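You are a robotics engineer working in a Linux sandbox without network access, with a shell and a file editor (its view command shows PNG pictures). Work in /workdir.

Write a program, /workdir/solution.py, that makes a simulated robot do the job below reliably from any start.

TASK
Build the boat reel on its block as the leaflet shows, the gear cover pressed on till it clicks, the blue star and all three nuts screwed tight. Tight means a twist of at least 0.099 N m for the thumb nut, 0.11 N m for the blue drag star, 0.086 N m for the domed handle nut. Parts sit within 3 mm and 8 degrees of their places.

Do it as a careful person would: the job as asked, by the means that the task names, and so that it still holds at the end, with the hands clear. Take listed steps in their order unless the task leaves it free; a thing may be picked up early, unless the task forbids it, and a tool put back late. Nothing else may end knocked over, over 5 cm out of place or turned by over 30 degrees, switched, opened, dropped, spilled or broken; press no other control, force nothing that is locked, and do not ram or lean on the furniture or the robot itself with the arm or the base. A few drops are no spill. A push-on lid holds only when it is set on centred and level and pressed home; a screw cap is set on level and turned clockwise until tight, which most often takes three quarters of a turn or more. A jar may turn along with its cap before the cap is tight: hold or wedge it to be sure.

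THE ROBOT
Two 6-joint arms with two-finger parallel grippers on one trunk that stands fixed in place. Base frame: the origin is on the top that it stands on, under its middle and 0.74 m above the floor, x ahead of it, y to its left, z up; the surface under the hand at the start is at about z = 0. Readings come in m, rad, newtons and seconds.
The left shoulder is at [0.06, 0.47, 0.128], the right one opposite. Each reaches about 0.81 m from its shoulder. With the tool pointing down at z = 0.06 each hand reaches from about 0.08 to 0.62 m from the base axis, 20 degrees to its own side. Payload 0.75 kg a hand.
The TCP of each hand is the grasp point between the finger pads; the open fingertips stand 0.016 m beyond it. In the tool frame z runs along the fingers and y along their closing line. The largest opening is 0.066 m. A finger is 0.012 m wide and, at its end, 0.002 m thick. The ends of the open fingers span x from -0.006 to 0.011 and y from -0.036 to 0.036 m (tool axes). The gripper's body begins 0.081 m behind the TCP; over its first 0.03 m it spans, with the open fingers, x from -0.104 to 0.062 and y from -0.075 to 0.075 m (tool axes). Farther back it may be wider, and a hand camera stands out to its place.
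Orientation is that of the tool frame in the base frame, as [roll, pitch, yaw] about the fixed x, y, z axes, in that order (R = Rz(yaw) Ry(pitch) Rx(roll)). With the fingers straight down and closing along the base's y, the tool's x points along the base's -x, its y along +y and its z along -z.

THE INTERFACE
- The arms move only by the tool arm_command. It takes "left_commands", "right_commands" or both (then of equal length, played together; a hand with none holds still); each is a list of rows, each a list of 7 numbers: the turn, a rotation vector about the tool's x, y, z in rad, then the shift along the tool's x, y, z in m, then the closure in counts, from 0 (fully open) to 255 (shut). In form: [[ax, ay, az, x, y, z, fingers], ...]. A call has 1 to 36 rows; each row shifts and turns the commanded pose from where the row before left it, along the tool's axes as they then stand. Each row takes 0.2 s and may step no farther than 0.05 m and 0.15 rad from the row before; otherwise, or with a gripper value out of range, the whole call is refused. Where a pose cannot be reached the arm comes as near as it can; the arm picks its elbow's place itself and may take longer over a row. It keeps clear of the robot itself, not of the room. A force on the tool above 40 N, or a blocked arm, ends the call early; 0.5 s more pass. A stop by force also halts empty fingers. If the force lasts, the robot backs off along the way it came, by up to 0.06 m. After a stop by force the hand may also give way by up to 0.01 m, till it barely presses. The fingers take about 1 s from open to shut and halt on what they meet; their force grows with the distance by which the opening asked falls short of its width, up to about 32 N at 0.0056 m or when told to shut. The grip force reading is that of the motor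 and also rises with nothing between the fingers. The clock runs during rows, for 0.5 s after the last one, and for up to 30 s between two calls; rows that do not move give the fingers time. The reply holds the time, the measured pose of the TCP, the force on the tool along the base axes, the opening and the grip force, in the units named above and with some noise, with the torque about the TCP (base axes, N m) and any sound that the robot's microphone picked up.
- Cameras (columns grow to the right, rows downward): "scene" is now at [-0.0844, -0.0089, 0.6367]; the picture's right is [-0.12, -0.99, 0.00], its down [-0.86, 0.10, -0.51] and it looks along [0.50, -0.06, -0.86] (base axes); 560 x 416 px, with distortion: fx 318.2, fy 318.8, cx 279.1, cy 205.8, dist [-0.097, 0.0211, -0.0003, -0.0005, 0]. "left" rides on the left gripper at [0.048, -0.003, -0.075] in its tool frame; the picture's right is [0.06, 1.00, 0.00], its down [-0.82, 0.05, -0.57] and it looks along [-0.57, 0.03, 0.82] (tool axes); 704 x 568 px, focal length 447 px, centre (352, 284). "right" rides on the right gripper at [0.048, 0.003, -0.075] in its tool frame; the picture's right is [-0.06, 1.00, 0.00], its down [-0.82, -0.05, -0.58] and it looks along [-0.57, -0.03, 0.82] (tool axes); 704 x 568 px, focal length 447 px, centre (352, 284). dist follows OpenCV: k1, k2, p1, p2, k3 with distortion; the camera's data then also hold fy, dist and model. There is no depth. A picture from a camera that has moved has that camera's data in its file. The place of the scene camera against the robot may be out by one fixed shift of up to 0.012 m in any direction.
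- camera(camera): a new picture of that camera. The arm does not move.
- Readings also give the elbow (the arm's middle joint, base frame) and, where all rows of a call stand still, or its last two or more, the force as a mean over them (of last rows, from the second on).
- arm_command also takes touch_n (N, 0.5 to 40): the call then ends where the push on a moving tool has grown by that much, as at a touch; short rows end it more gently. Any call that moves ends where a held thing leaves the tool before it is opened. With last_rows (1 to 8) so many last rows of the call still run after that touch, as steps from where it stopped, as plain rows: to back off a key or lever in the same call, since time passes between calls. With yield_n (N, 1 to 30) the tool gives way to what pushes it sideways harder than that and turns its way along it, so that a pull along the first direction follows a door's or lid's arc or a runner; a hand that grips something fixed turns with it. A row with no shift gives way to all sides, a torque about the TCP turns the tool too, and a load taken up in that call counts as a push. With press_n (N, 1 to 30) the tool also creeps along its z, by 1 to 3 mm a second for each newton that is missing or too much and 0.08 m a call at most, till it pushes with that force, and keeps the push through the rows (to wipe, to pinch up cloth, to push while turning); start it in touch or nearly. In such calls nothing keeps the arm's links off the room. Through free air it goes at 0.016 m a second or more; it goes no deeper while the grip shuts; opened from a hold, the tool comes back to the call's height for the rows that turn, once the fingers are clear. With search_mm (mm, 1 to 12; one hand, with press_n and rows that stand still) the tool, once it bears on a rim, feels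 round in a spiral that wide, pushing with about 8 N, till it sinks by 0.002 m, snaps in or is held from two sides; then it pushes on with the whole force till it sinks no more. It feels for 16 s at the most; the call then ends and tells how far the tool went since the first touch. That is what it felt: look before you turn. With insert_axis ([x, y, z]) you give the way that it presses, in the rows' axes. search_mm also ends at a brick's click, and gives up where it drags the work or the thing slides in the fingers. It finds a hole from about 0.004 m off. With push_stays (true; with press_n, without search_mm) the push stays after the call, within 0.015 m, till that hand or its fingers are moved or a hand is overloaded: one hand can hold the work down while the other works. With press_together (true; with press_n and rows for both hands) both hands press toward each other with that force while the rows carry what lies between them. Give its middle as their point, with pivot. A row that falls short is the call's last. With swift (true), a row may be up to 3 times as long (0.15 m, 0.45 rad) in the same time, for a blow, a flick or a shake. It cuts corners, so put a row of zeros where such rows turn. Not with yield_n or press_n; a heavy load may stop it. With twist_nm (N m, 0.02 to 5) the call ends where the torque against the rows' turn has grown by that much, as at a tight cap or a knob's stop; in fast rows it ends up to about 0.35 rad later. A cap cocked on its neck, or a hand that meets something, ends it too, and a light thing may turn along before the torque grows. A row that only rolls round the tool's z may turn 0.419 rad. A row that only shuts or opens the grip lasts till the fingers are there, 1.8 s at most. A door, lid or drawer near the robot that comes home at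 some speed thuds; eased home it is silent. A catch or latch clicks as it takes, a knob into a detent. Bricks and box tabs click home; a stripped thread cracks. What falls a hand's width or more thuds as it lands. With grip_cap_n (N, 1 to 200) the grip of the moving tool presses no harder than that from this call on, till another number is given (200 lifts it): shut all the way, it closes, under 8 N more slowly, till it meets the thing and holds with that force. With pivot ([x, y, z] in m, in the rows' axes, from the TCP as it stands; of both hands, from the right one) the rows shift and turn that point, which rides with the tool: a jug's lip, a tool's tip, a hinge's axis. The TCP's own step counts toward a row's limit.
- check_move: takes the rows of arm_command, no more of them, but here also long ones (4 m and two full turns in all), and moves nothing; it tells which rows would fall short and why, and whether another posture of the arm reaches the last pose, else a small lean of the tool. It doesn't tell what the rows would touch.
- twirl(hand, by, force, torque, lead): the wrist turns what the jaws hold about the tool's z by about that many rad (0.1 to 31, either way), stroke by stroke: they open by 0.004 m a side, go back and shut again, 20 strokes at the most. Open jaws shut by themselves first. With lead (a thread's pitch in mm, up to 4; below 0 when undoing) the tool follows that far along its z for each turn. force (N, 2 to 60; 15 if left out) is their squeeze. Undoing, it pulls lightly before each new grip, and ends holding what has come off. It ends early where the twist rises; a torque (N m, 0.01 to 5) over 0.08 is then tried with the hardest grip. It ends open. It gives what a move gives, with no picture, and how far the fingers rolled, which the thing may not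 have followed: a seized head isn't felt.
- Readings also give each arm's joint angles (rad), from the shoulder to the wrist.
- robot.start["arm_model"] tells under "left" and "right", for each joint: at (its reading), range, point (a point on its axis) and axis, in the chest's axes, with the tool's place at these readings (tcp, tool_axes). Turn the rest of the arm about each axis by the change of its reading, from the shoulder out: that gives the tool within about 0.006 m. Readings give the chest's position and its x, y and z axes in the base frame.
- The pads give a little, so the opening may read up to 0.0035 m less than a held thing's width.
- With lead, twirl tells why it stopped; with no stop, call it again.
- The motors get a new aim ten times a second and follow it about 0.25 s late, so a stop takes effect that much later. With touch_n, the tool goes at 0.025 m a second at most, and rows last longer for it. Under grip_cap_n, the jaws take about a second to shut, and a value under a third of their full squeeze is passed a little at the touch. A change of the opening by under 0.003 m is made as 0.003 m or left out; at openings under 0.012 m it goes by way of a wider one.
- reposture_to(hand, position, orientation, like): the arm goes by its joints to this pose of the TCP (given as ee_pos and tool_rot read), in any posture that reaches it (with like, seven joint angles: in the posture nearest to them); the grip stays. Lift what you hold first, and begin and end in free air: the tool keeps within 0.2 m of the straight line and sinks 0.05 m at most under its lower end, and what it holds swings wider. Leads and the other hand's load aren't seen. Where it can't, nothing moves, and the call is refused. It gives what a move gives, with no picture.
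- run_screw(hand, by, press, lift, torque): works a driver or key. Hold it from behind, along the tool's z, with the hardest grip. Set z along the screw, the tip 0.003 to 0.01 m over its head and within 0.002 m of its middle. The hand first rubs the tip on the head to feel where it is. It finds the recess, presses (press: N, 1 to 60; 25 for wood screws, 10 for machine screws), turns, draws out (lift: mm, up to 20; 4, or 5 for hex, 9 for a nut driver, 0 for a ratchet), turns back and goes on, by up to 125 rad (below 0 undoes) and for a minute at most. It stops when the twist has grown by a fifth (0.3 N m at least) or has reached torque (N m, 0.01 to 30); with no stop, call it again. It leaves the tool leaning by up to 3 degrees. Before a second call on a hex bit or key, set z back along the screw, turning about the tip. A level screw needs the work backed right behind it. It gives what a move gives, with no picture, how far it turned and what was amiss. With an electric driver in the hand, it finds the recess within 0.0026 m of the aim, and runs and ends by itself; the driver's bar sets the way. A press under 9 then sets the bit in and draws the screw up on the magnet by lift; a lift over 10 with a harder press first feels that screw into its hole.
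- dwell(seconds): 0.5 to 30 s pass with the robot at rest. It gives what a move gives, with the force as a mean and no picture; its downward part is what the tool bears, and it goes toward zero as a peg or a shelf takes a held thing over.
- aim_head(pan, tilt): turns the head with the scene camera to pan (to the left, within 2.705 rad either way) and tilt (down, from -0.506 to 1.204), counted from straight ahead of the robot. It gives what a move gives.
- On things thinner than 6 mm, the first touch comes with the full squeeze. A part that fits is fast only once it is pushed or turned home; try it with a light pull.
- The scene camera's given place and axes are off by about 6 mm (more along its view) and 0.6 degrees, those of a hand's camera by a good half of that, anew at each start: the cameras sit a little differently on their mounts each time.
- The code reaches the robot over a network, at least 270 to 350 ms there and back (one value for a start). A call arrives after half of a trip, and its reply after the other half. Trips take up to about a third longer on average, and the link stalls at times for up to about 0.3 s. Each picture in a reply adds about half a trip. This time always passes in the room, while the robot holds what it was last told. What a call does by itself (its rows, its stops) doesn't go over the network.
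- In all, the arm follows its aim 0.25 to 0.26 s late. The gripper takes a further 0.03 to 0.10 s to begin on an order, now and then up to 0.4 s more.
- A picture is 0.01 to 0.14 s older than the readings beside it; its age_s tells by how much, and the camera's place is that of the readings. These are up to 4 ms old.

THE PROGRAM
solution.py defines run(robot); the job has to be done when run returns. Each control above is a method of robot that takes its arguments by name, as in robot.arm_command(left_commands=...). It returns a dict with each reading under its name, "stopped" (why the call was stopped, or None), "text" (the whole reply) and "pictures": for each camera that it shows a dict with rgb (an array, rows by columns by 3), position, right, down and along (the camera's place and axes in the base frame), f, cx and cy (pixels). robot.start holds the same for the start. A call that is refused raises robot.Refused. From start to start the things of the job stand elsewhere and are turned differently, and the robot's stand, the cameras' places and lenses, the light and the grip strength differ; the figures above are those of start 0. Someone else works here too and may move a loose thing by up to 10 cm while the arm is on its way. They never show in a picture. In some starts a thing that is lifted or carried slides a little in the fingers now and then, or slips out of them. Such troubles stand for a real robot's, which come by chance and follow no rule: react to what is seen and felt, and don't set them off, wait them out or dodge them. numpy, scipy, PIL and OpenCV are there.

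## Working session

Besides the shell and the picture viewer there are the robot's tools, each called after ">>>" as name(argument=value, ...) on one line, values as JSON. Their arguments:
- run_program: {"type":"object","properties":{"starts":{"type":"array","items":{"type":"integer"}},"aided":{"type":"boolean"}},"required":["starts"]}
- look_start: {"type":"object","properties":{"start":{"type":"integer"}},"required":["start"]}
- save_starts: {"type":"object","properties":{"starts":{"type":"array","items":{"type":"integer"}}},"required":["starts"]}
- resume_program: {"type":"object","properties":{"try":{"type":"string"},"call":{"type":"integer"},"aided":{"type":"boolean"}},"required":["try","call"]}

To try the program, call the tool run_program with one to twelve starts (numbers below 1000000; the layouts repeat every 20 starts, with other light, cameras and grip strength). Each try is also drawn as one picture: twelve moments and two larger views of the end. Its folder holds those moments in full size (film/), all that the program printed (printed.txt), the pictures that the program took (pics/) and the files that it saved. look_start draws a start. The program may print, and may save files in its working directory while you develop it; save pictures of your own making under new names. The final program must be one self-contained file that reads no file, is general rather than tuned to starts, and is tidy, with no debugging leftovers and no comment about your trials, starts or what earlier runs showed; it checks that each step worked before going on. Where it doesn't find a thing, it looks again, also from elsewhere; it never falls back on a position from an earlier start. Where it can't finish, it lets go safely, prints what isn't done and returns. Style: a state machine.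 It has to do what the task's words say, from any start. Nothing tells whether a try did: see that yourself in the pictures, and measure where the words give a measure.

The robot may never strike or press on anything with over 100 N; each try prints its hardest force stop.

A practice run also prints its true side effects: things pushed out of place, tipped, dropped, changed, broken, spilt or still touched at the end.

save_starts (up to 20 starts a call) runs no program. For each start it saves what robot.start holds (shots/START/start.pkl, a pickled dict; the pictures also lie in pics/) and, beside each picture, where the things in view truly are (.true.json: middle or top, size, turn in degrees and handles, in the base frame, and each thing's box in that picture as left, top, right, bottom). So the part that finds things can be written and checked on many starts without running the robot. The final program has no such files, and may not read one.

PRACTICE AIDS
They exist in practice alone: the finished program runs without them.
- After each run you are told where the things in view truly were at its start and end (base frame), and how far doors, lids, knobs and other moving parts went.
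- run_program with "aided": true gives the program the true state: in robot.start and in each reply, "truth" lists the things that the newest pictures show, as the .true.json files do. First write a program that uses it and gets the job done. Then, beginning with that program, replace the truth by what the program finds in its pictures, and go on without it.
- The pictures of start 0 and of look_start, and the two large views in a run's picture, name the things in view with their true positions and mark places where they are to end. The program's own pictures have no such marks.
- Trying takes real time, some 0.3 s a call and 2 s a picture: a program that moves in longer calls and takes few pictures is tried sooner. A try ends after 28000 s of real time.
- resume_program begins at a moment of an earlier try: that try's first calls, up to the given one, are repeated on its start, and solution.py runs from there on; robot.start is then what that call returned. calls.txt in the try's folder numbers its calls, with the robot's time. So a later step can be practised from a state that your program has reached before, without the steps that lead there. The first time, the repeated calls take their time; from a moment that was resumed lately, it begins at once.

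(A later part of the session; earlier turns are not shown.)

```bash
cd /workdir && sed -n 900,1400p ck/built_038.py
```

```text
        """Rock all joints slowly to and fro, and see how far each trails its aim."""
        middle, trails = inverse(self.mirror, self.aim.p, self.aim.R) - [0.03, 0.02, 0, 0, 0, 0], []
        for side in (1, -1, 1, -1):
            swing = side * np.array([0.015, 0.025, 0.02, 0.03, 0.02, 0.025])
            self.send(self._rows([forward(self.mirror, middle + share * swing)[0] for share in np.linspace(0, 1, 8)]))
            trails.append(middle + swing - self.q)
        self.bias = np.mean(trails, axis=0)
        self.friction = np.maximum(np.mean(trails[::2], axis=0) - self.bias, 0.001)

    def line(self, start, goal, pace, ease):
        """Joint readings along a straight line, from the readings start to the tool pose goal."""
        first = self.pose_at(start)
        end = self.joints_for(goal.p, goal.R)
        swing = rotvec(turn_between(first.R[:, 2], goal.R[:, 2]))
        count = math.ceil(max(np.linalg.norm(goal.p - first.p) / pace, np.linalg.norm(swing) / (3 * pace),
                              abs(end[5] - start[5]) / 0.14, 1e-6))
        shares = np.arange(1, count + 1) / count
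        if ease:
            shares = np.r_[shares[:-1], 1 - np.array([0.5, 0.22, 0.08, 0.02, 0]) / count]
        path = self.joints_for(first.p + shares[:, None] * (goal.p - first.p),
                               np.array([rot(swing * share) @ first.R for share in shares]))
        path[:, 5] = start[5] + shares * (end[5] - start[5])
        return list(path)

    def go(self, *goals, pace=0.03, **options):
        """Move the tool in straight lines through the poses."""
        path = [self.q]
        for goal in goals:
            path += self.line(path[-1], goal, pace, goal is goals[-1])
        self.drive(path[1:], **options)

    def edge(self, shift, turn=0.0, point=(0, 0, 0), **options):
        """Shift a point of the tool a little and roll the tool, by the shoulder and the wrist alone."""
        joints = twists_about(self.base.value.p, self.base.value.R) @ self._joint_twists
        speeds = np.linalg.inv(twists_about(self.pose(point), np.eye(3))) @ joints
        used, step = [1, 3, 4, 5], np.zeros(6)
        step[used] = np.linalg.solve(np.vstack([speeds[:3], speeds[5]])[:, used], np.r_[shift, turn])
        step[5] *= abs(step[5]) > 0.008
        count = max(3, math.ceil(np.linalg.norm(shift) / (2 * MM)))
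        self.drive([self.q + step * (k + 1) / count for k in range(count)], **options)

    def settle(self, goal, point=(0, 0, 0), within=0.4 * MM, tries=6):
        """Correct what friction has left over, till a point of the tool is where it would be at goal."""
        for _ in range(tries):
            shift, turn = goal(point) - self.pose(point), goal.minus(self.pose)[3:]
            if np.linalg.norm(shift) > 5 * MM or np.linalg.norm(turn[:2]) > 1.8 * DEG:
                self.go(goal)
            elif np.linalg.norm(shift[:2]) > within or abs(shift[2]) > 2 * within or abs(turn[2]) > 0.8 * DEG:
                self.edge(shift, turn[2], point)
            else:
                break

    @property
    def roll(self):
        """The last joint's angle, counted about the tool's z."""
        return self.mirror * self.q[5]

    def roll_to(self, roll):
        """Roll the tool quickly about its own z."""
        count = math.ceil(abs(roll - self.roll) / 0.4 - 0.05)
        if count > 0:
            step = round((roll - self.roll) / (count + 0.05), 4)
            self.aim *= Pose(R=rot_z(step * count))
            self.send([[0, 0, step, 0, 0, 0, self.closure]] * count + [self.still])

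    def grip(self, gap, rest=2):
        """Open or close the fingers to a gap."""
        self.closure = int(round(255 * np.clip(1 - gap / OPEN, 0, 1)))
        self.send([self.still] * (1 + rest))


# ---------------------------------------------------------------- how each kind of part is held, and where it goes

LEANS = (0, -10, 10, -20, 20, -30, 30, -40, 40, 50)
SMALL_LEANS = (-3, 3, -5, 5, -7, 7, -8.5, 8.5)
TIPPING_LEANS = (-43, 47, -50, 90, -90, 130, 137, 140, -130, -133, -140, 180)
ROUND = 24


def rim_points(x0, x1, y0, y1, z, spacing):
    """Points round a level rectangle, in m; all is given in mm."""
    xs, ys = (np.linspace(a, b, math.ceil((b - a) / spacing) + 1) for a, b in ((x0, x1), (y0, y1)))
    return np.array([(x, y, z) for x in xs for y in ys if x in (xs[0], xs[-1]) or y in (ys[0], ys[-1])]) * MM


def finger_points(width, gap):
    """The room that the fingers need to close from gap to width, in the tool frame."""
    one = np.vstack([rim_points(-2.6 - 0.358 * back, 7.6 + 0.2 * back, width * 500, gap * 500 + 2 + 0.447 * back,
                                16 - back, 5 + back / 5) for back in (0, 3, 7, 12, 18, 25, 33, 43, 55, 70)])
    return np.vstack([one, one * [1, -1, 1]])


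HAND_POINTS = np.vstack(
    [rim_points(-28, 28, -75, 75, z, 15) for z in (-70, -95)] + [rim_points(-9, 9, -60, 60, -70, 15)]
    + [rim_points(-104, -28, -22, 22, z, 15) for z in (-85, -112, -140)]
    + [rim_points(36, 62, -20, 20, z, 14) for z in (-66, -100)]
    + [rim_points(-35, 35, -35, 35, z, 24) for z in (-130, -165, -200, -235)])
HAND_CORNERS = np.array([[-104, 0, -110], [62, 0, -80], [0, 75, -80], [0, -75, -80]]) * MM


class Hold(Pose):
    """The tool's pose in a part's axes, with the width between the fingers and a cost for being insecure."""

    def __init__(self, point, R, pad, width, cost):
        super().__init__((np.array(point) - R @ pad) * MM, R)
        self.width, self.cost = width, cost


class Kind:
    """A kind of part. Lengths are given in mm.

    The fingers close across width at the point grip, along the part's y turned by each of sides, with
    their tips depth beyond it, or least at need. twins is the number of turns about z that leave the
    part the same. stand is the place (x, y, z) on the board that is made to hold it.
    """

    def __init__(self, name, shape, colour, width, grip, depth, least, twins=ROUND, sides=(0,), two_ended=False,
                 torque=0.0, snaps=False, stand=None):
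        self.name, self.shape, self.colour, self.width, self.twins = name, shape, colour, width * MM, twins
        self.stand = stand and Pose(np.array(stand) * MM)
        self.grip, self.depth, self.least, self.sides = np.array(grip) * MM, depth, least, sides
        self.two_ended, self.torque, self.snaps = two_ended, torque, snaps
        self.height, self.radius = shape.skin[:, 2].max(), np.linalg.norm(shape.skin[:, :2], axis=1).max()
        self.middle = (shape.skin.min(axis=0) + shape.skin.max(axis=0)) / 2
        self.size = np.linalg.norm(shape.skin - self.middle, axis=1).max()
        self.rolls = twins == ROUND and self.height > 1.3 * self.radius
        self.fingers = finger_points(self.width, min(max(self.width, self.height * self.rolls) + 6 * MM, OPEN))
        leans = LEANS + SMALL_LEANS * bool(torque) + TIPPING_LEANS * bool(self.rolls)
        self.holds = [self._hold(side, lean, short, higher=(self.middle - self.grip)[2] / MM * (abs(lean) > 60))
                      for side in sides for lean in leans for short in (0, 2)]

    def _hold(self, side, lean, short, aside=0.0, higher=0.0, spin=0.0):
        R = rot_z((side + spin) * DEG) @ DOWN @ rot_y(lean * DEG)
        middle = 0.5 if self.torque and abs(lean) < 15 else 2.5
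        cost = 0.4 * short + 0.15 * aside ** 2 + 0.1 * higher ** 2 + abs(wrap(side, 90)) / 20
        return Hold(self.grip / MM + higher * UP, R, [middle + aside, 0, 16 - self.depth + short], self.width, cost)

    def odd_holds(self, count=500):
        """Less usual holds, for a part in a tight spot: off the middle, shallow, or by its ends."""
        rng, holds = np.random.default_rng(0), []
        for k in range(count):
            lean = rng.uniform(-180, 180) if self.rolls and k % 2 else rng.uniform(-45, 52)
            lying = 50 < abs(lean) < 130
            holds.append(self._hold(rng.choice(self.sides), lean, rng.uniform(0, self.depth - self.least), rng.uniform(-3, 3),
                                    rng.uniform(-3, 3) * lying, rng.uniform(-7.5, 7.5) * (self.twins == ROUND)))
            if self.rolls and k % 5 == 0:
                side, aside = rng.choice([1, -1]), rng.uniform(-3, 3)
                R = rot_z(rng.uniform(-0.8, 0.8)) @ np.array([[0, 0, 1], [side, 0, 0], [0, side, 0]])
                holds.append(Hold(self.height * 500 * UP, R, [2.5 + aside, 0, rng.uniform(11, 14)], self.height, 1 + 0.15 * aside ** 2))
        return holds

    def ways(self):
        """The ways in which the part rests on a level top: for each, its orientations all round."""
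        ways = [[np.eye(3)] if self.twins == ROUND else [rot_z(yaw * DEG) for yaw in range(0, 360 // self.twins, 15)]]
        if self.rolls:
            ways.append([rot_z(yaw * DEG) @ rot_y(math.pi / 2) for yaw in range(0, 180 if self.two_ended else 360, 15)])
        return ways + [[rot_y(math.pi)]] * (self.name == "thumb nut")

    def likenesses(self, pose):
        """The poses in which the part is the same as in this one. A round one gets its y level."""
        if self.twins == ROUND and pose.tilt > 2 * DEG:
            pose = pose * Pose(R=rot_z(math.atan2(pose.R[2, 1], pose.R[2, 0])))
        ends = [Pose()] + [Pose([0, 0, self.height], rot_y(math.pi))] * self.two_ended
        return [pose * end * Pose(R=rot_z(2 * math.pi * k / self.twins)) for end in ends for k in range(self.twins)]


def make_kinds():
    return {kind.name: kind for kind in (
        Kind("spool", spool_shape(), ANY, 49.4, (0, 0, 32), 10, 5, two_ended=True),
        Kind("side plate", plate_shape(), RED, 57.4, (0, -9, 4), 6, 2, twins=1, sides=(90, -90), stand=(0, 189.6, 21)),
        Kind("thumb nut", thumb_nut_shape(), LIGHT, 15.8, (0, 0, 9.5), 5, 0, torque=0.099),
        Kind("main gear", gear_shape(), BRASS, 35.8, (0, 0, 6), 3.5, 0.5, two_ended=True, stand=(90, 170, 14)),
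        Kind("pinion", pinion_shape(), LIGHT, 12.8, (0, 0, 8), 4.5, 0, two_ended=True),
        Kind("black disc", black_disc_shape(), DARK, 30, (0, 0, 2), 3.5, 0.5, two_ended=True, stand=(85, 85, 21)),
        Kind("steel disc", steel_disc_shape(), LIGHT, 30, (0, 0, 2), 3.5, 0.5, two_ended=True, stand=(85, 0, 21)),
        Kind("gear cover", cover_shape(), DARK, 47, (0, 1, 16), 8, -1, twins=1, sides=(90, -90, 75, 105, -75, -105),
             snaps=True),
        Kind("sleeve", sleeve_shape(), BRASS, 13.8, (0, 0, 10.5), 4.5, 0, two_ended=True),
        Kind("drag star", star_shape(), BLUE, 42.2, (0, -4.9, 4.5), 5.5, 2, twins=5, sides=(0, 180), torque=0.11,
             stand=(-100, -194, 21)),
        Kind("crank", crank_shape(), ANY, 17.6, (0, 0, 2), 3.5, 0.5, twins=2, sides=(90,), stand=(80, -149.5, 21)),
        Kind("domed nut", domed_nut_shape(), BRASS, 15.8, (0, 0, 6), 3.5, 0.5, torque=0.086))}


class Seat:
    """Where a part goes: on a pin of the host, at (x, y, z) in the host's axes. Lengths are given in mm.

    rims are the heights of the ends and shoulders that it has to pass, and leave is how far over the
    seat it is let go or its thread starts.
    """

    def __init__(self, kind, host, x, y, z, rims, leave):
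        self.kind, self.host, self.point = kind, host, np.array([x, y, z]) * MM
        self.rims, self.leave = [(rim - z) * MM for rim in rims], leave * MM
        self.top = self.rims[0]


SEATED = 2.6 * MM

# In the leaflet's order.
SEATS = (
    Seat("spool", "frame", 0, 0, 43.6, [106.4], 2),
    Seat("side plate", "frame", 0, 0, 84.5, [106.4, 102.3], 1.5),
    Seat("thumb nut", "frame", 21.9, 23.7, 92.5, [102.3], 6),
    Seat("thumb nut", "frame", -21.9, 23.7, 92.5, [102.3], 6),
    Seat("main gear", "side plate", 0, -24.5, 8, [64, 53.5], 2),
    Seat("pinion", "frame", 0, 0, 92.5, [106.4, 101.5], 3),
    Seat("black disc", "side plate", 0, -24.5, 17, [64, 53.5], 5),
    Seat("steel disc", "side plate", 0, -24.5, 21, [64, 53.5], 3),
    Seat("gear cover", "side plate", 0, -24.5, 8, [64, 14], 2),
    Seat("sleeve", "side plate", 0, -24.5, 25, [64, 53.5], 4),
    Seat("drag star", "side plate", 0, -24.5, 41, [64, 53.5], 7),
    Seat("crank", "side plate", 0, -24.5, 53.5, [64], 2),
    Seat("domed nut", "side plate", 0, -24.5, 56.8, [64], 5))


# ---------------------------------------------------------------- planning

REGRASP_COST = 4.0
HOVER = 0.035
SLACK = 2.5 * MM


def disc(radius):
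    return cv2.getStructuringElement(cv2.MORPH_ELLIPSE, (2 * radius + 1, 2 * radius + 1))


class Terrain:
    """The height of all that stands on the table, by the millimetre, grown by several margins."""

    CORNER, SIZE = np.array([-0.45, -0.68]), (900, 1360)

    def __init__(self, ground, bodies):
        self.grown = {0: ground.copy()}
        for body in bodies:
            points = body.pose(body.shape.skin)
            np.maximum.at(self.grown[0].reshape(-1), self.cells(points), points[:, 2].astype(np.float32))
        for last, margin in ((0, 1), (1, 3), (3, 6), (6, 12)):
            self.grown[margin] = cv2.dilate(self.grown[last], disc(margin - last))

    @classmethod
    def bare(cls, feet, leaflet):
        """The heights of the board with its stands, the leaflet behind it, the arms' feet and the mast between them."""
        x, y = np.indices(cls.SIZE) + cls.CORNER[:, None, None] / MM
        heights = np.where((np.abs(x) <= BOARD_HALF[0] / MM) & (np.abs(y) <= BOARD_HALF[1] / MM), BOARD_TOP / MM, 0.0)
        behind, aside = ((x - leaflet.p[0] / MM) * leaflet.R[0, k] + (y - leaflet.p[1] / MM) * leaflet.R[1, k] for k in (0, 1))
        heights = np.maximum(heights, np.clip(LEAFLET_SLOPE * behind + 3, 0, 270) * (np.abs(aside) < 216))
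        for cx, cy, half_x, half_y, top in STANDS:
            heights[(np.abs(x - cx) <= half_x) & (np.abs(y - cy) <= half_y)] = top
        mast = np.mean([foot([-SHOULDER[0], 0, 0]) for foot in feet], axis=0)
        posts = [(mast, 72, 20), (mast, 38, 600)] + [(foot.p, *size) for foot in feet for size in ((112, 18), (80, 260))]
        for centre, radius, top in posts:
            heights[np.hypot(x - centre[0] / MM, y - centre[1] / MM) < radius] = top
        return (heights * MM).astype(np.float32)

    def cells(self, points):
        index = ((points[..., :2] - self.CORNER.astype(points.dtype)) * 1000 + 0.5).astype(np.int32)
        return np.clip(index[..., 0], 0, self.SIZE[0] - 1) * self.SIZE[1] + np.clip(index[..., 1], 0, self.SIZE[1] - 1)

    def height(self, points, margin=0):
        return self.grown[margin].reshape(-1)[self.cells(points)]

    def covers(self, eye, points):
        """Which of the points something that stands on the board or the table hides from the eye."""
        shares = np.linspace(0, 0.95, 50)[:, None, None] ** 2
        rays = points + shares * (eye - points)
        return (self.height(rays, 3) > np.maximum(rays[..., 2], BOARD_TOP + 1 * MM)).any(axis=0)

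    def headroom(self, points, p, R, margins):
        """For each margin and tool pose: how far the lowest of the tool's points is over the terrain."""
        world = points.astype(np.float32) @ R.astype(np.float32).transpose(0, 2, 1) + p.astype(np.float32)[:, None]
        cells = self.cells(world)
        return [(world[..., 2] - self.grown[margin].reshape(-1)[cells]).min(axis=1) for margin in margins]

    def crowding(self, fingers, p, R):
        """The cost of being near things at these tool poses; infinite at a collision."""
        costs = []
        for first in range(0, len(p), 500):
            some = slice(first, first + 500)
            at1, at3, at6 = self.headroom(fingers, p[some], R[some], (1, 3, 6))
            hand6, hand12 = self.headroom(HAND_POINTS, p[some], R[some], (6, 12))
            cost = 1.5 * (at1 < 1.9 * MM) + 2.0 * (at3 < 0.5 * MM) + 0.7 * (at6 < 0) + 1.5 * (hand12 < 12 * MM)
            costs.append(np.where((at1 < 0.9 * MM) | (hand6 < 4 * MM), np.inf, cost))
        return np.concatenate(costs) if costs else np.zeros(0)

    def free_spots(self, radius, count=8):
        """Places on the board with room round them, spread over its middle."""
        free = cv2.distanceTransform((np.abs(self.grown[0] - BOARD_TOP) < 1 * MM).astype(np.uint8), cv2.DIST_L2, 5) * MM
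        grid = np.array([(x, y, BOARD_TOP) for x in np.arange(-0.09, 0.11, 0.008) for y in np.arange(-0.24, 0.241, 0.008)])
        room = free.reshape(-1)[self.cells(grid)] - radius
        worth = np.where(room > 12 * MM, np.minimum(room, 0.035) - 0.1 * np.abs(grid[:, 1]), -np.inf)
        spots = []
        while len(spots) < count and worth.max() > -np.inf:
            spots.append(grid[np.argmax(worth)])
            worth[np.linalg.norm(grid - spots[-1], axis=1) < 0.055] = -np.inf
        return spots


def approach(R):
    """The way up from a grip that keeps the fingers off the part: square to their closing line."""
    return unit(UP - R[..., 1] * R[..., 2:, 1])


def strain(arm, p, R, care):
    """The cost of the arm's posture: a stretched arm is inexact, joints need room, and the hand has to clear the shoulder."""
    room, bend = arm.room(p, R), arm.joints_for(p, R)[..., 2]
    corners = (p - arm.shoulder)[..., :2, None] + R[..., :2, :] @ HAND_CORNERS.T
    cost = (care * (np.maximum(1.3 - bend, 0) / 0.3) ** 2 + 0.5 * np.maximum(1 - room / 0.06, 0) ** 2
            + np.clip((0.15 - np.linalg.norm(corners, axis=-2).min(axis=-1)) / 0.018, 0, 3) ** 2)
    return np.where(room > 0.004, cost, np.inf)


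def upright(arm, point, pivot):
    """The cost and the orientation, at roll 0, that is as near to upright as the arm can be with the tool's pivot at point."""
    leans = np.array([[0, 0, 0]] + [rot_z(way * DEG)[0] * lean * DEG for lean in np.arange(1, 12) for way in range(0, 360, 30)])
    R = np.array([rot(lean) @ DOWN for lean in leans])
    p = point - R @ pivot
    cost = strain(arm, p, R, 1.0) + 50 * (arm.room(p, R) < 0.01) + np.sum(leans ** 2, axis=1) / (3 * DEG) ** 2
    k = np.argmin(cost)
    return cost[k], R[k] @ rot_z(-arm.mirror * arm.joints_for(p[k], R[k])[5])


def hold_costs(arm, terrain, kind, poses, holds, rise=HOVER, care=0.5, upright=0.0):
    """The cost of holding a part at each of the poses (rows) by each of the holds (columns), and rising from there."""
    part_p, part_R = np.array([pose.p for pose in poses]), np.array([pose.R for pose in poses])
    R = (part_R[:, None] @ np.array([hold.R for hold in holds])).reshape(-1, 3, 3)
    p = (part_p[:, None] + np.array([hold.p for hold in holds]) @ part_R.transpose(0, 2, 1)).reshape(-1, 3)
    lean, cost = np.arccos(np.clip(-R[:, 2, 2], -1, 1)), np.full(len(p), np.inf)
    k = np.flatnonzero((lean < 54 * DEG) & (np.abs(R[:, 2, 1]) < 0.48))
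    high = p[k] + rise * approach(R[k])
    cost[k] = (np.maximum(strain(arm, p[k], R[k], care), strain(arm, high, R[k], care * (rise != HOVER)))
               + (lean[k] / (35 * DEG)) ** 2 + upright * (lean[k] / (4 * DEG)) ** 2 + 8 * R[k, 2, 1] ** 2)
    k = np.flatnonzero(cost < 60)
    cost[k] += terrain.crowding(kind.fingers, p[k], R[k])
    k = np.flatnonzero((cost < 60) & (np.abs(R[:, 2, 1]) > 0.05))
    cost[k] += terrain.crowding(kind.fingers, p[k] + 0.6 * HOVER * approach(R[k]), R[k])
    return np.where(cost < 60, cost, np.inf).reshape(len(poses), len(holds))


class Plan:
    """The cheapest way to bring a part to its seat: straight, or by setting it down and taking it anew."""

    def __init__(self, arms, terrain, kind, seat, place, straight=True):
        self.arms, self.terrain, self.kind, self.seat, self.straight = arms, terrain, kind, seat, straight
        spins = ROUND if kind.torque else kind.twins
        self.spins = [Pose(R=rot_z(2 * math.pi * k / spins)) for k in range(spins)]
        self.seats = [place * spin for spin in self.spins]
        self.stages, self.stage_values = [], np.zeros(0)

    def _seat_costs(self, arm, holds, higher=0.0):
        leave = self.seat.leave + (0 if self.kind.torque else higher)
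        return hold_costs(arm, self.terrain, self.kind, [pose.shifted(leave * UP) for pose in self.seats], holds,
                          self.seat.top - leave + 8 * MM, care=2.0, upright=bool(self.kind.torque))

    def _onward(self, arm, holds, higher=0.0):
        """The cost of the rest of the way, for each seat and stage (rows) and each hold (columns), letting go that much higher."""
        costs = self._seat_costs(arm, holds, higher) + (0 if self.straight else np.inf)
        if not self.stages:
            return costs
        stages = [pose.shifted(higher * UP) for pose in self.stages]
        return np.vstack([costs, hold_costs(arm, self.terrain, self.kind, stages, holds) + self.stage_values[:, None]])

    def _add_stages(self, tipped):
        """Work out, for places where the part could be set down, what it costs to go on from there."""
        kind, groups = self.kind, []
        for n, spot in enumerate(self.terrain.free_spots(kind.radius)):
            for k in range(12):
                ways = [(Pose(), 0 if kind.twins == ROUND else k)]
                if tipped and kind.rolls:
                    lying = Pose([-kind.height / 2, 0, kind.radius], rot_y(math.pi / 2))
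                    ways += [(lying, 20 + k), (lying * Pose(R=rot_z(math.pi)), 20 + k)]
                    ways += [(Pose(kind.height * UP, rot_y(math.pi)), 40)] * (kind.name == "thumb nut")
                self.stages += [Pose(spot, rot_z(k * 30 * DEG)) * way for way, _ in ways]
                groups += [50 * n + group for _, group in ways]
        if not self.stages:
            return
        costs = [hold_costs(arm, self.terrain, kind, self.stages, kind.holds) for arm in self.arms]
        onward = [self._seat_costs(arm, kind.holds).min(axis=0) for arm in self.arms]
        own = np.array([hold.cost for hold in kind.holds])
        for _ in range(4):
            best = np.full(max(groups) + 1, np.inf)
            for cost, rest in zip(costs, onward):
                np.minimum.at(best, groups, (cost + own + rest).min(axis=1))
            self.stage_values = best[groups] + REGRASP_COST
            onward = [np.minimum(rest, (cost + self.stage_values[:, None]).min(axis=0)) for cost, rest in zip(costs, onward)]

    def _best_grasp(self, likenesses, holds, shun):
        options = [(np.inf, None)]
        for arm in self.arms:
            picks = hold_costs(arm, self.terrain, self.kind, likenesses, holds) + [hold.cost for hold in holds]
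            for R in (R for shunned_arm, R in shun if shunned_arm is arm):
                alike = np.einsum("lij,hij->lh", [like.R.T @ R for like in likenesses], [hold.R for hold in holds]) > 2.85
                picks += 4.0 * alike
            usable = [k for k in np.argsort(picks.min(axis=0))[:80] if np.isfinite(picks[:, k].min())]
            if usable:
                totals = picks[:, usable].min(axis=0) + self._onward(arm, [holds[k] for k in usable]).min(axis=0)
                k = usable[np.argmin(totals)]
                options.append((totals.min(), (arm, likenesses[np.argmin(picks[:, k])], holds[k], picks[:, k].min())))
        return min(options, key=lambda option: option[0])

    def grasp(self, pose, shun=()):
        """The arm, a likeness of the part's pose and the hold on that; or None. Tool poses like those in shun cost more."""
        likenesses = self.kind.likenesses(pose)
        self.cost, best = self._best_grasp(likenesses, self.kind.holds, shun)
        if self.cost > REGRASP_COST + 1:
            self._add_stages(tipped=pose.tilt > 60 * DEG)
            self.cost, best = self._best_grasp(likenesses, self.kind.holds, shun)
        if best is None or best[3] > 5:
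            self.cost, best = min((self.cost, best), self._best_grasp(likenesses, self.kind.odd_holds(), shun),
                                  key=lambda option: option[0])
        return best and best[:3]

    def destination(self, arm, hold):
        """Where to bring the part that the arm holds so: its seat and its turn there, or no seat and a pose; or None."""
        def onward():
            return np.minimum(self._onward(arm, [hold]), self._onward(arm, [hold], SLACK) + 2)[:, 0]

        costs = onward()
        if costs.min() > REGRASP_COST + 3 and not self.stages:
            self._add_stages(tipped=hold.R[2, 2] > -0.6)
            costs = onward()
        best = np.argmin(costs)
        return (self.seat if best < len(self.seats) else None, (self.spins + self.stages)[best]) if np.isfinite(costs[best]) else None


def route(arm, terrain, goal, points):
    """Joint readings that lead the tool up, over everything with these of its points, and down to goal."""
    end = arm.joints_for(goal.p, goal.R)
    count = math.ceil(max(np.abs((end - arm.q) * [20, 20, 16, 10, 10, 8]).max(), 1))
    plain = [arm.pose_at(q) for q in np.linspace(arm.q, end, count + 1)]
    R = np.array([pose.R for pose in plain])
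    wrists = np.array([pose.p for pose in plain]) - HAND * R[:, :, 2] - arm.shoulder
    reach, lifts = np.maximum(np.linalg.norm(wrists, axis=1), 0.58), np.zeros(count + 1)
    for _ in range(4):
        height = wrists[:, 2] + lifts
        inward = np.minimum(np.sqrt(np.maximum(reach ** 2 - height ** 2, 0)) / np.linalg.norm(wrists[:, :2], axis=1), 1)
        p = arm.shoulder + np.c_[wrists[:, :2] * inward[:, None], height] + HAND * R[:, :, 2]
        lack = 12 * MM - terrain.headroom(points, p, R, (12,))[0]
        if lack.max() < 1 * MM:
            break
        needs = maximum_filter1d(lifts + np.clip(lack, 0, 0.12), 3)
        lifts = np.minimum(np.maximum.accumulate(needs), np.maximum.accumulate(needs[::-1])[::-1])
    across = np.clip(arm.joints_for(p, R), JOINTS_LOW - 0.1, JOINTS_HIGH)
    across[:, 5] = np.linspace(arm.q[5], end[5], count + 1)
    rise = arm.line(arm.q, arm.pose_at(across[0]), 0.025, False) if lifts[0] > 1 * MM else []
    return rise + list(across[1:]) + arm.line(across[-1], goal, 0.02, True)


def vantage(arm, terrain, point, distance, shun=()):
    """The cost and the tool pose of a good view of the point from that far, unlike the views from the eyes in shun."""
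    mount = arm.camera.place.value
    R = np.array([level(yaw * DEG) @ rot_y(lean * DEG) for yaw in range(0, 360, 15) for lean in (-10, 0, 10, 20, 30)])
    p = point - R @ mount([0, -0.1 * distance, distance])
    sights = unit(p + R @ mount.p - point)
    cost = strain(arm, p, R, 0.3) + 4 * (1 - sights[:, 2]) + 0.15 * np.abs(arm.joints_for(p, R) - arm.q).sum(axis=1)
    for eye in shun:
        cost += 3 * np.exp((sights @ unit(eye - point) - 1) / 0.1)
    rays = point + np.linspace(0.015, distance, 30)[:, None, None] * sights
    cost += 3 * (terrain.height(rays, 6) > rays[..., 2] + 10 * MM).any(axis=0)
    cost[p[:, 2] < 0.09] = np.inf
    cost[terrain.headroom(np.vstack([HAND_POINTS, finger_points(OPEN, OPEN)]), p, R, (12,))[0] < 25 * MM] = np.inf
    return cost.min(), Pose(p[np.argmin(cost)], R[np.argmin(cost)])


# ---------------------------------------------------------------- recognising parts

LIKELY, FAINT = 0.6, 0.45


def edge_tensor(rgb):
    """The products xx, xy and yy of the picture's relative slopes."""
    rgb = rgb.astype(np.float32)
    brightness = cv2.blur(rgb.mean(axis=2), (5, 5))[..., None] + 25
    dx, dy = (cv2.Sobel(rgb, -1, x, 1 - x) / 8 / brightness for x in (1, 0))
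    return np.stack([(dx * dx).sum(axis=2), (dx * dy).sum(axis=2), (dy * dy).sum(axis=2)], axis=-1)


def spots_in(view, terrain):
    """How bold, and where, edges run in more than one direction, apart from what stands on the terrain. The boldest come first."""
    grid = np.stack(np.meshgrid(np.arange(1.5, view.width, 4), np.arange(1.5, view.height, 4)), axis=-1)
    ground = view.on_level(grid.reshape(-1, 2), 0.0)
    bare = ~terrain.covers(view.pose.p, ground) & (np.linalg.norm(ground - view.pose.p, axis=1) < 0.42)
    bare &= np.linalg.norm(np.abs(view.on_level(grid.reshape(-1, 2), BOARD_TOP)[:, :2]) - BOARD_HALF, axis=1) > 9 * MM
    bare = cv2.resize(bare.reshape(grid.shape[:2]).astype(np.uint8), (view.width, view.height), interpolation=cv2.INTER_NEAREST)
    tensor = edge_tensor(view.rgb)
    tensor *= (cv2.erode(bare & view.free, disc(3)) / (tensor[..., 0] + tensor[..., 2] + 0.12 ** 2))[..., None]
    scale = 4 * MM * view.f / view.pose.p[2]
    xx, xy, yy = cv2.GaussianBlur(tensor, (0, 0), scale).transpose(2, 0, 1)
    bold = (xx + yy) / 2 - np.hypot((xx - yy) / 2, xy)
    peaks = np.argwhere((bold >= cv2.dilate(bold, disc(round(2.5 * scale)))) & (bold > 0.03))
    return sorted(((bold[v, u], np.array([u, v], float)) for v, u in peaks), key=lambda spot: -spot[0])


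def restings(kind, turns, point, terrain):
    """How a part with one of these orientations can rest near point: its middle's height, its orientation and
    whether it is tipped off a step."""
    around = arc(0, 0, kind.radius + 5 * MM, 0, 345, 24) @ np.eye(2, 3)
    uphill, skin = terrain.height(point + around) @ around, kind.shape.skin[::5] - kind.middle
    tries = [(0, 0)]
    if np.linalg.norm(uphill) > 1e-5:
        tries += [(1, 0), (-1, 0)] + [(0, tip) for tip in (12, 24, 36) if kind.radius > 12 * MM]
```

```bash
cd /workdir && sed -n 1400,1900p ck/built_038.py
```

```text
        tries += [(1, 0), (-1, 0)] + [(0, tip) for tip in (12, 24, 36) if kind.radius > 12 * MM]
    poses = {}
    for (k, turn), (slide, tip) in itertools.product(enumerate(turns), tries):
        R = rot(np.cross(unit(uphill), UP) * tip * DEG) @ turn
        points = skin @ R.T + slide * (kind.radius + 5 * MM) * unit(uphill)
        height = (terrain.height(point + points) - points[:, 2]).max()
        poses[k, tip, round(height / (2 * MM))] = height, R, tip > 0
    return list(poses.values())


def even_places(edges, known, count):
    """Pixels on a body's bare surface, away from its edges, each with a way along which the picture should not change."""
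    view, body = edges.view, edges.body
    some = slice(None, None, len(body.shape.skin) // count + 1)
    points, walls = body.pose(body.shape.skin[some]), body.shape.walls[some]
    pixels, depth = view.project(points)
    bare = view.shows(pixels, depth) & ~np.any([other.hides(view.pose.p, points, -0.5 * MM) for other in (body, *known)], axis=0)
    bare &= np.linalg.norm(pixels[:, None] - edges.pixels, axis=2).min(axis=1, initial=np.inf) > 3.5
    up = unit(view.project(points + 0.1 * MM * body.pose.R[:, 2])[0] - pixels)
    return np.vstack([pixels[bare], pixels[bare & ~walls]]), np.vstack([up[bare], up[bare & ~walls, ::-1] * [1, -1]])


class Sighting(Body):
    """A part of some kind, fitted to pictures from a guess. worth tells how well it fits them, from 0 to 1."""

    def __init__(self, kind, pose, tipped, views, known):
        belief, views = Belief(), [copy.copy(view) for view in views]
        body = Placed(belief, kind.shape, pose, spread(1.5, 5 if tipped else 0.7, 3 if tipped else 0.4, 5))
        cameras = [Placed(belief, None, view.pose, spread(0.8, 0.1)) for view in views]
        for view, camera in zip(views, cameras):
            belief.absorb(view, camera, [body], known, widest=3)
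        super().__init__(kind.shape, body.pose)
        for view, camera in zip(views, cameras):
            view.pose = camera.pose
        self.kind, self.tipped, self.middle = kind, tipped, self.pose(kind.middle)
        lengths, marks = np.array([self._fit(view, known) for view in views]).T
        self.worth = marks @ lengths / (lengths.sum() + 1) * self._colour_fit(views[0])
        self.evidence = (self.worth - FAINT) * lengths.sum() / len(views)

    def _fit(self, view, known):
        """How much of its edges the view shows, and a mark for how clearly they are there with an even surface between."""
        edges = Edges(view, self, known, 3)
        if len(edges.points) < 5:
            return 0, 0
        across, along = view.slopes(edges.pixels, edges.normals), view.slopes(edges.pixels, edges.normals[:, ::-1] * [1, -1])
        lengths, found = edges.lengths(), edges.match(view.pose, self.pose, 1.0)[1] / edges.weights / 0.8
        found *= np.clip(across / (across + along + 1e-9) + 0.25, 0.5, 1)
        pixels, ways = even_places(edges, known, 600)
        slopes = view.slopes(pixels, ways) if len(pixels) else np.zeros(1)
        return lengths.sum(), found @ lengths / lengths.sum() - 0.25 * np.mean(slopes / (slopes + 0.07 ** 2))

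    def _colour_fit(self, view):
        pixels, depth = view.project(self.pose(self.shape.skin[::7]))
        shown = view.shows(pixels, depth)
        if shown.mean() < 0.6:
            return 0.0
        brass = np.percentile(colour_cues(view.sample(pixels[shown][None])[0])[:, BRASS], 65)
        lack = {BRASS: 0.18 - brass, LIGHT: brass - 0.15, DARK: brass - 0.15}.get(self.kind.colour, 0)
        return float(np.clip(1 - 4 * lack, 0, 1))

    def differs(self, other):
        """Whether the other is another kind of part, or one that points another way."""
        along = self.pose.R[:, 2] @ other.pose.R[:, 2]
        return other.kind is not self.kind or (abs(along) if self.kind.two_ended else along) < 0.8

    def rests_on(self, terrain):
        """Whether it neither floats nor sticks in other things."""
        points = self.pose(self.shape.skin[::3])
        return (points[:, 2] - terrain.height(points, 1)).min() < 3 * MM and np.mean(points[:, 2] < terrain.height(points) - 2 * MM) < 0.2


def sightings(kind, pixel, views, terrain, known):
    """The ways in which a part of this kind could be what the first view shows near that pixel."""
    view, half, reach = views[0], 56, 22
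    point = view.on_level(pixel, terrain.height(view.on_level(pixel, BOARD_TOP)) + kind.middle[2])
    zoom = min(17 * np.linalg.norm(point - view.pose.p) / (kind.size * view.f), 1.5)
    patch = cv2.getRectSubPix(view.rgb, (round((2 * half + 1) / zoom),) * 2, tuple(pixel))
    tensor, angles = edge_tensor(cv2.resize(patch, (2 * half + 1,) * 2, interpolation=cv2.INTER_AREA)), np.arange(8) * math.pi / 8
    across = np.maximum(tensor @ np.array([np.cos(angles) ** 2, np.sin(2 * angles), np.sin(angles) ** 2], np.float32), 0)
    maps = across / (across + 0.05 ** 2) * (across / (tensor[..., :1] + tensor[..., 2:] + 1e-9)) ** 3
    windows = sliding_window_view(cv2.GaussianBlur(maps, (0, 0), 0.7), (2 * reach + 1,) * 2, axis=(0, 1))

    def responses(pixels, ways):
        """For each shift of the pixels: how clearly the picture changes there along the ways."""
        u, v = np.clip(np.round((pixels - pixel) * zoom).astype(int) + half - reach, 0, 2 * (half - reach)).T
        return windows[v, u, np.round(np.arctan2(ways[:, 1], ways[:, 0]) * 8 / math.pi).astype(int) % 8]

    found = []
    for turns in kind.ways():
        guesses = []
        for height, R, tipped in restings(kind, turns, point, terrain):
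            edges = Edges(view, Body(kind.shape, Pose(view.on_level(pixel, height) - R @ kind.middle, R)), reach=0)
            lengths, uneven = edges.lengths(), responses(*even_places(edges, (), 200))
            scores = (np.tensordot(lengths, responses(edges.pixels, edges.normals), 1) / (lengths.sum() + 2 / zoom)
                      - 0.5 * uneven.sum(axis=0) / (len(uneven) + 3))
            shift = (np.array(np.unravel_index(np.argmax(scores), scores.shape)[::-1]) - reach) / zoom
            guesses.append((scores.max(), Pose(view.on_level(pixel + shift, height) - R @ kind.middle, R), tipped))
        guesses.sort(key=lambda guess: -guess[0])
        found += [Sighting(kind, pose, tipped, views, known) for score, pose, tipped in guesses[:4] if score > 0.22]
    return [sighting for sighting in found if sighting.rests_on(terrain)]


# ---------------------------------------------------------------- the work place

FAR, NEAR = 0.27, 0.175


class Trouble(Exception):
    """A step did not work."""


class Part(Placed):
    """One of the reel's parts. It has a seat once it is mounted."""

    def __init__(self, belief, kind, pose, sigma):
        super().__init__(belief, kind.shape, pose, sigma)
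        self.kind, self.seat, self.doubts = kind, None, 0

    def loosen(self, *sigmas, **more):
        self.belief.loosen(self.place, spread(*sigmas, **more))


class Cell:
    """The robot and what it knows of its surroundings, in the board's axes."""

    def __init__(self, robot):
        self.robot, self.belief, self.kinds = robot, Belief(), make_kinds()
        self.arms = [Arm(robot, side, self.belief) for side in ("left", "right")]
        self.parts, self.missing, self.working = [], [self.kinds[seat.kind] for seat in SEATS], None
        self.board = Placed(self.belief, board_shape(), Pose(), np.zeros(6))
        self.frame = Placed(self.belief, frame_shape(), Pose(SPINDLE), spread(0.3, 0, 0, 0.2))
        self.leaflet = Placed(self.belief, leaflet_shape(), Pose([0.183, 0, 0]), np.array([10 * MM, 45 * MM, 0, 0, 0, 3 * DEG]))
        self.base, self.ground = Pose(), None

    def find_board(self):
        """Spread the arms, look down with the head and set up the board's axes."""
        for arm in self.arms:
            arm.renew_aim()
            arm.go(self.parking(arm), pace=0.04)
        for pan, tilt, ahead in ((0, 1.1, 0.28), (0.15, 1.0, 0.36), (-0.15, 1.2, 0.22)):
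            self.robot.aim_head(pan=pan, tilt=tilt)
            view, belief = View(self.robot.camera(camera="scene")["pictures"]["scene"]), Belief()
            board = Placed(belief, self.board.shape, Pose([ahead, 0, 0]), spread(60, 0, 0, 6))
            head = Placed(belief, None, view.pose, spread(7, 0.5))
            if belief.lock_on(view, head, [board])[0][0] > 0.7:
                break
        else:
            raise Trouble("the board is not to be seen")
        self.base = board.pose.inv()
        for arm in self.arms:
            arm.base.value = self.base
        head = Placed(self.belief, None, self.base * head.pose, spread(3, 0.5))
        self.belief.absorb(view, head, [self.board, self.frame])
        self.belief.lock_on(view, head, [self.leaflet])
        self.belief.loosen(self.leaflet.place, spread(1.5, 0, 0, 0.4))
        self.map_ground()

    def map_ground(self):
        self.ground = Terrain.bare([arm.base.value * Pose(SHOULDER * [1, arm.mirror, 0]) for arm in self.arms], self.leaflet.pose)

    def calibrate(self, arm):
        """Learn where the camera sits on the hand and what the joints' readings are off by. Gives the views."""
        out, backdrop = -arm.mirror, View(self.robot.start["pictures"][arm.side])
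        backdrop.rgb = np.maximum(backdrop.rgb, arm.picture().rgb)
        for x, y, yaw in ((0.0, 0.12, 1.2), (0.02, 0.1, 1.8), (-0.04, 0.16, 0.8)):
            self.travel(arm, Pose([x, out * y, 0.24], level(arm.mirror * yaw)))
            view, before = arm.picture(), self.belief.snapshot()
            backdrop.rgb = np.maximum(backdrop.rgb, view.rgb)
            if self.belief.lock_on(backdrop, arm.camera, [arm.fingers])[0][0] > 0.88:
                arm.mask_fingers(view)
                if self.belief.lock_on(view, arm.camera, [self.board, self.frame])[1][0] > 0.65:
                    break
            self.belief.restore(before)
        else:
            raise Trouble(f"the {arm.side} hand's camera does not show what it should")
        views = []
        for x, y, z, yaw in ((-0.03, 0.07, 0.19, 1.2), (-0.04, 0.04, 0.17, 2.4), (-0.04, 0.03, 0.16, 0.0),
                             (0.04, 0.12, 0.12, 2.0), (-0.05, 0.15, 0.11, 1.4)):
            arm.go(Pose([x, out * y, z], level(arm.mirror * yaw)))
            views.append(self.look(arm))
            if len(views) == 1:
                arm.learn_friction()
        self.map_ground()
        return views

    @staticmethod
    def parking(arm):
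        return arm.base.value * Pose([0.32, -0.47 * arm.mirror, 0.24], DOWN)

    @property
    def clicked(self):
        return any(arm.clicked for arm in self.arms)

    def bodies(self):
        return [self.board, self.frame, self.leaflet, *self.parts]

    def terrain(self, without=None, more=()):
        standing = [part for part in self.parts if part is not without and part.carrier not in self.arms]
        return Terrain(self.ground, [self.frame, *standing, *more])

    def place_of(self, seat):
        """The pose of a part that sits on this seat."""
        host = next((part for part in self.parts if part.kind.name == seat.host and part.seat), None)
        if seat.host != "frame" and not host:
            return self.place_of(next(other for other in SEATS if other.kind == seat.host)) * Pose(seat.point)
        return (host or self.frame).pose * Pose(seat.point)

    def seat_for(self, part):
        return [seat for seat in SEATS if seat.kind == part.kind.name][-1]

    def sits_on(self, part, seat, height):
        """Whether the part is on the seat's pin, turned the right way and no farther up than height."""
        offsets = [self.place_of(seat).inv() * pose for pose in part.kind.likenesses(part.pose)]
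        return any(np.linalg.norm(offset.p[:2]) < SEATED and -SEATED < offset.p[2] < height and offset.tilt < 7 * DEG
                   and (part.kind.torque or part.kind.twins == ROUND or abs(offset.yaw) < 5 * DEG) for offset in offsets)

    def mount(self, part, seat):
        """Count the part as seated: level, and fast on the frame. What lies under it may have been drawn along."""
        for other in self.parts:
            if other.seat and seat.host == "frame":
                other.loosen(0.2, 0, 0, 0.4)
        place = self.place_of(seat)
        offset = place.inv() * part.pose
        part.place.value = self.frame.pose.inv() * place * Pose(offset.p * [1, 1, 0], rot_z(offset.yaw))
        part.seat, part.carrier = seat, self.frame
        self.belief.forget(part.place, spread(0.4, 0.15, 0.6, 1))

    def hard_to_get_later(self, part):
        """Whether the growing reel will be in the way of taking the part, so that it is better moved now."""
        if np.linalg.norm((part.pose.p - SPINDLE)[:2]) > 0.15:
            return False
        seat = self.seat_for(part)
        built = [Body(self.kinds[other.kind].shape, self.place_of(other)) for other in SEATS[:SEATS.index(seat)]]
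        later = Plan(self.arms, self.terrain(part, built), part.kind, seat, self.place_of(seat))
        later.grasp(part.pose)
        if later.cost < 8:
            return False
        now = Plan(self.arms, self.terrain(part), part.kind, seat, self.place_of(seat), straight=False)
        now.grasp(part.pose)
        return now.cost < later.cost - 1

    def add(self, sighting):
        tipped = sighting.tipped
        self.parts.append(Part(self.belief, sighting.kind, sighting.pose, spread(1.2, 3 if tipped else 0.5, 1.5 if tipped else 0.4, 2)))
        self.missing.remove(sighting.kind)

    def lose(self, part):
        self.parts.remove(part)
        self.missing.append(part.kind)

    def jolt(self):
        """The frame's block stands loose, and may have shifted under a touch."""
        self.belief.loosen(self.frame.place, spread(0.4, 0, 0, 0.3))

    def find_frame(self, view, arm):
        """See whether the picture shows the frame pushed out of its place."""
        before, reel = self.belief.snapshot(), [self.frame] + [part for part in self.parts if part.seat]
        for shift, turn in ((4, 2.5), (12, 8)):
            self.belief.loosen(self.frame.place, spread(shift, 0, 0, turn))
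            shares, lengths = np.transpose(self.belief.lock_on(view, arm.camera, reel, self.parts))
            if shares @ lengths > max(0.66 * lengths.sum() + 5, 60):
                return
            self.belief.restore(before)

    def look(self, arm):
        """Take a picture with the hand's camera and fit what is known to it. Parts that are not there are left out."""
        view, bodies, before = arm.picture(), self.bodies(), self.belief.snapshot()
        view.support = dict(zip(bodies, self.belief.absorb(view, arm.camera, bodies)))
        if view.support[self.frame][1] > 50 and view.support[self.frame][0] < 0.5:
            self.belief.restore(before)
            self.find_frame(view, arm)
            before = self.belief.snapshot()
            view.support = dict(zip(bodies, self.belief.absorb(view, arm.camera, bodies)))
        view.absent = [body for body in bodies[2:] if view.support[body][1] > 8 and view.support[body][0] < 0.45]
        for part in self.parts:
            if view.support[part][1] > 16 and part.carrier is None and np.linalg.norm(part.pose.p - view.pose.p) < FAR:
                part.doubts = part.doubts + 1 if part in view.absent else 0
        if view.absent:
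            self.belief.restore(before)
            self.belief.absorb(view, arm.camera, [body for body in bodies if body not in view.absent], view.absent)
        return view

    def peek(self, point, distance, terrain, shun=()):
        """A view of the point by the arm that gets the better one, from as near as it comes; or None."""
        options = [(*vantage(arm, terrain, point, distance, shun), arm) for arm in self.arms]
        cost, pose, arm = min(options, key=lambda option: option[0] + 0.7 * (option[2] is not self.working))
        if cost == np.inf:
            return None
        with contextlib.suppress(Trouble):
            self.travel(arm, pose)
        if arm.closure:
            arm.grip(OPEN, 0)
        return self.look(arm)

    def travel(self, arm, goal):
        """Bring the tool to goal over all that stands in the way, with the other arm parked."""
        if self.working not in (arm, None):
            self.travel(self.working, self.parking(self.working))
        self.working = arm
        loads = [part.place.value(part.shape.skin[::23]) for part in self.parts if part.carrier is arm]
        arm.drive(route(arm, self.terrain(), goal, np.vstack([HAND_POINTS, finger_points(arm.gap, arm.gap), *loads])))
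        if arm.stopped:
            raise Trouble("the arm was stopped on its way")


# ---------------------------------------------------------------- searching the table

def clear_best(found):
    """The best of the sightings at one place, if it is good and no different one comes near it."""
    best = max(found, key=lambda sighting: sighting.evidence, default=None)
    if best and best.worth > LIKELY and all(other.evidence < 0.55 * best.evidence for other in found if best.differs(other)):
        return best
    return None


class Search:
    """Looks for the parts that are missing: where they are expected, then wherever something stands out."""

    def __init__(self, cell, near=None, thorough=False):
        self.cell, self.near, self.thorough, self.terrain = cell, near, thorough, cell.terrain()
        self.views, self.seen, self.leads, self.places, self.examined = [], [], [], [], []
        x, y = np.meshgrid(np.arange(-0.32, 0.24, 0.01), np.arange(-0.46, 0.461, 0.01), indexing="ij")
        self.grid = np.stack([x, y, 0 * x], axis=-1)
        self.grid[..., 2] = np.minimum(self.terrain.height(self.grid), BOARD_TOP) + 8 * MM
        self.chances = self.chance(self.grid)

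    def chance(self, points):
        """How likely a part is to lie at the points."""
        chance = np.exp(-np.linalg.norm(np.maximum(np.abs(points[..., :2]) - BOARD_HALF - 0.05, 0), axis=-1) / 0.04)
        if self.near is not None:
            chance += 20 * np.exp(-np.sum((points - self.near)[..., :2] ** 2, axis=-1) / (2 * 0.07 ** 2))
        return chance * (self.terrain.height(points) < 0.17) * (self.cell.base.inv()(points)[..., 0] > -0.04)

    def chosen(self):
        """The sightings that account best for the missing parts, one at each place."""
        options = [[max((s for s in found if s.kind is kind and s.worth > LIKELY), key=lambda s: s.evidence, default=None)
                    for kind in self.cell.missing] for found in self.places]
        values = np.array([[s.evidence if s else 0 for s in row] for row in options]).reshape(len(options), len(self.cell.missing))
        values *= values > 0.5 * values.max(axis=1, keepdims=True, initial=0)
        return [options[i][j] for i, j in zip(*linear_sum_assignment(-values)) if values[i, j] > 0]

    def note(self, found, views):
        """Keep the sightings at one place, and see what stands out beside it."""
        if any(sighting.worth > LIKELY for sighting in found):
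            self.places.append(found)
            self.terrain = self.cell.terrain(more=self.chosen())
            self.leads += [(bold, point, view) for view in views for bold, _, point in self.spots(view)[:12]]

    def study(self, view):
        """Note which places a picture shows, and what in it is worth a closer look."""
        shown = np.linalg.norm(self.grid - view.pose.p, axis=-1) < 0.35
        for shift in ((8, 0, 0), (-8, 0, 0), (0, 8, 0), (0, -8, 0)):
            shown &= view.shows(*view.project(self.grid + np.array(shift) * MM))
        self.seen.append((view.pose.p, shown))
        self.leads += [(bold, point, view) for bold, _, point in self.spots(view)[:12]]
        self.views = self.views[-11:] + [view]

    def unseen(self):
        """For each place of the grid, the chance that a part lies there and has not been in view."""
        chances = self.chances.copy()
        for eye, shown in self.seen:
            chances[shown] *= np.where(self.terrain.covers(eye, self.grid[shown]), 1, 0.03)
        return chances

    def spots(self, view):
        """Boldness, pixel and place of what stands out. A thorough search looks on top of known things as well."""
        spots = spots_in(view, Terrain(self.cell.ground, []) if self.thorough else self.terrain)
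        return [(bold, pixel, view.on_level(pixel, self.terrain.height(view.on_level(pixel, BOARD_TOP)) * 0.5 + BOARD_TOP))
                for bold, pixel in spots]

    def peek(self, point, distance, shun=()):
        view = self.cell.peek(point, distance, self.terrain, [view.pose.p for view in shun])
        if view:
            self.study(view)
        return view

    def lacks(self, kind):
        """Whether a part of this kind is missing and not clearly sighted yet."""
        return self.cell.missing.count(kind) > [best.kind for best in map(clear_best, self.places) if best].count(kind)

    def expect(self, kind, host, places):
        """See whether a part is at one of these places on the host, which lie close together."""
        point, known = (host.pose * places[0])(kind.middle), self.cell.bodies()
        around = point + kind.size / 2 * np.vstack([np.eye(3), -np.eye(3)])
        views = sorted((view for view in self.views if view.shows(*view.project(around)).all()),
                       key=lambda view: np.linalg.norm(view.pose.p - point))[:2]
        for peeks in range(3):
            poses = [host.pose * place for place in places if len(views) == 2]
            fits = [(Sighting(kind, pose, self.near is not None, views, known), pose) for pose in poses]
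            found = [sighting for sighting, pose in fits if abs(sighting.pose.p[2] - pose.p[2]) < SEATED]
            if clear_best(found) or peeks == 2:
                return self.note(found, [])
            views = [view for view in [self.peek(point, NEAR, views[:1])] if view] + views[:1]

    def follow(self, point, source):
        """Look closely at a place, from several sides if need be."""
        views, found, known = [source], [], [*self.cell.bodies(), *self.chosen()]
        kinds = [kind for kind in dict.fromkeys(self.cell.missing) if self.lacks(kind)]
        aim, best = point, None
        for _ in range(3):
            view = self.peek(aim, NEAR, views)
            if not view:
                break
            views.insert(0, view)
            found = [Sighting(old.kind, old.pose, old.tipped, views[:3], known) for old in found if old.worth > FAINT]
            pixels = [pixel for _, pixel, place in self.spots(view) if np.linalg.norm((place - aim)[:2]) < 0.025]
            for pixel in pixels[:3]:
                if not clear_best(found):
                    found += [sighting for kind in kinds for sighting in sightings(kind, pixel, views[:3], self.terrain, known)]
                best = max(found, key=lambda sighting: sighting.evidence, default=None)
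                found = [sighting for sighting in found if np.linalg.norm(sighting.middle - best.middle) < best.kind.size]
            if not best or best.worth < FAINT or clear_best(found):
                break
            aim = best.middle
        self.examined.append((point, 4 * MM if clear_best(found) else 12 * MM))
        self.note(found, views)

    def next_lead(self, least):
        """The best lead of at least that boldness that nothing accounts for yet."""
        chosen, here = self.chosen(), self.cell.working.pose.p

        def is_open(point, view):
            beyond = point + 0.03 * unit(point - view.pose.p)
            return (self.chance(point) > 0.03 and all(np.linalg.norm((point - place)[:2]) > reach for place, reach in self.examined)
                    and not any(sighting.hides(view.pose.p, beyond[None], 3 * MM)[0] for sighting in chosen))

        self.leads = [lead for lead in self.leads if is_open(*lead[1:])]
        return max((lead for lead in self.leads if lead[0] > least), default=None,
                   key=lambda lead: lead[0] - 0.5 * np.linalg.norm(lead[1] - here) + 0.02 * self.chance(lead[1]))

    def run(self):
        """Go on till all missing parts are found or nothing is left to look at, and take in what is found."""
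        for _ in range(60):
            if len(self.chosen()) == len(self.cell.missing):
                break
            lead = self.next_lead(0.09)
            if not lead:
                unseen = self.unseen()
                around = cv2.GaussianBlur(unseen, (0, 0), 4, borderType=cv2.BORDER_CONSTANT)
                if around.max() > 0.04:
                    point = self.grid[np.unravel_index(np.argmax(around * unseen ** 0.1), around.shape)]
                    self.chances[np.linalg.norm(self.grid - point, axis=-1) < 0.025] *= 0.3
                    self.peek(point, FAR, self.views)
                    continue
                lead = self.next_lead(0.05)
            if not lead:
                break
            self.follow(*lead[1:])
        for sighting in self.chosen():
            self.cell.add(sighting)


# ---------------------------------------------------------------- handling one part

PITCH, THICKEST_PIN = 1 * MM, 8 * MM
LONG_STROKE, SHORT_STROKE = 4.9, 0.6
FIRST_ROLL, LAST_ROLL = -2.2, 2.8


class Handling:
    """What one arm does with one part."""

    def __init__(self, cell, arm, part):
        self.cell, self.arm, self.part, self.kind = cell, arm, part, part.kind
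        self.seat, self.target, self.width = None, Pose(), part.kind.width
        self.origin, self.rest, self.steady, self.puzzles = None, part.pose, None, 0

    @property
    def place(self):
        """Where the part is to go: target counts from its seat, if it has one."""
        return self.cell.place_of(self.seat) * self.target if self.seat else self.target

    @property
    def offset(self):
        """The part's pose as seen from where it is to go."""
        return self.place.inv() * self.part.pose

    @property
    def height(self):
        return self.offset.p[2] if self.seat else self.part.pose.p[2] - self.place.p[2]

    @property
    def held(self):
        return self.part.carrier is self.arm and self.arm.gap > THICKEST_PIN

    @property
    def firm(self):
        """Whether the fingers are shut across the part as they should be."""
        return -4.5 * MM < self.arm.gap - self.width < 3 * MM and self.puzzles < 2

    @property
    def home(self):
        return self.kind.snaps and self.cell.clicked

    def holding(self, up):
        """The tool pose at which the held part is that far over its place. On the pin, the tool keeps a steady orientation."""
        place = self.place.shifted(up * (self.place.R[:, 2] if self.seat else UP))
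        if self.steady is None:
            return place * self.part.place.value.inv()
        return Pose(place.p - self.steady @ self.part.place.value.p, self.steady)
```

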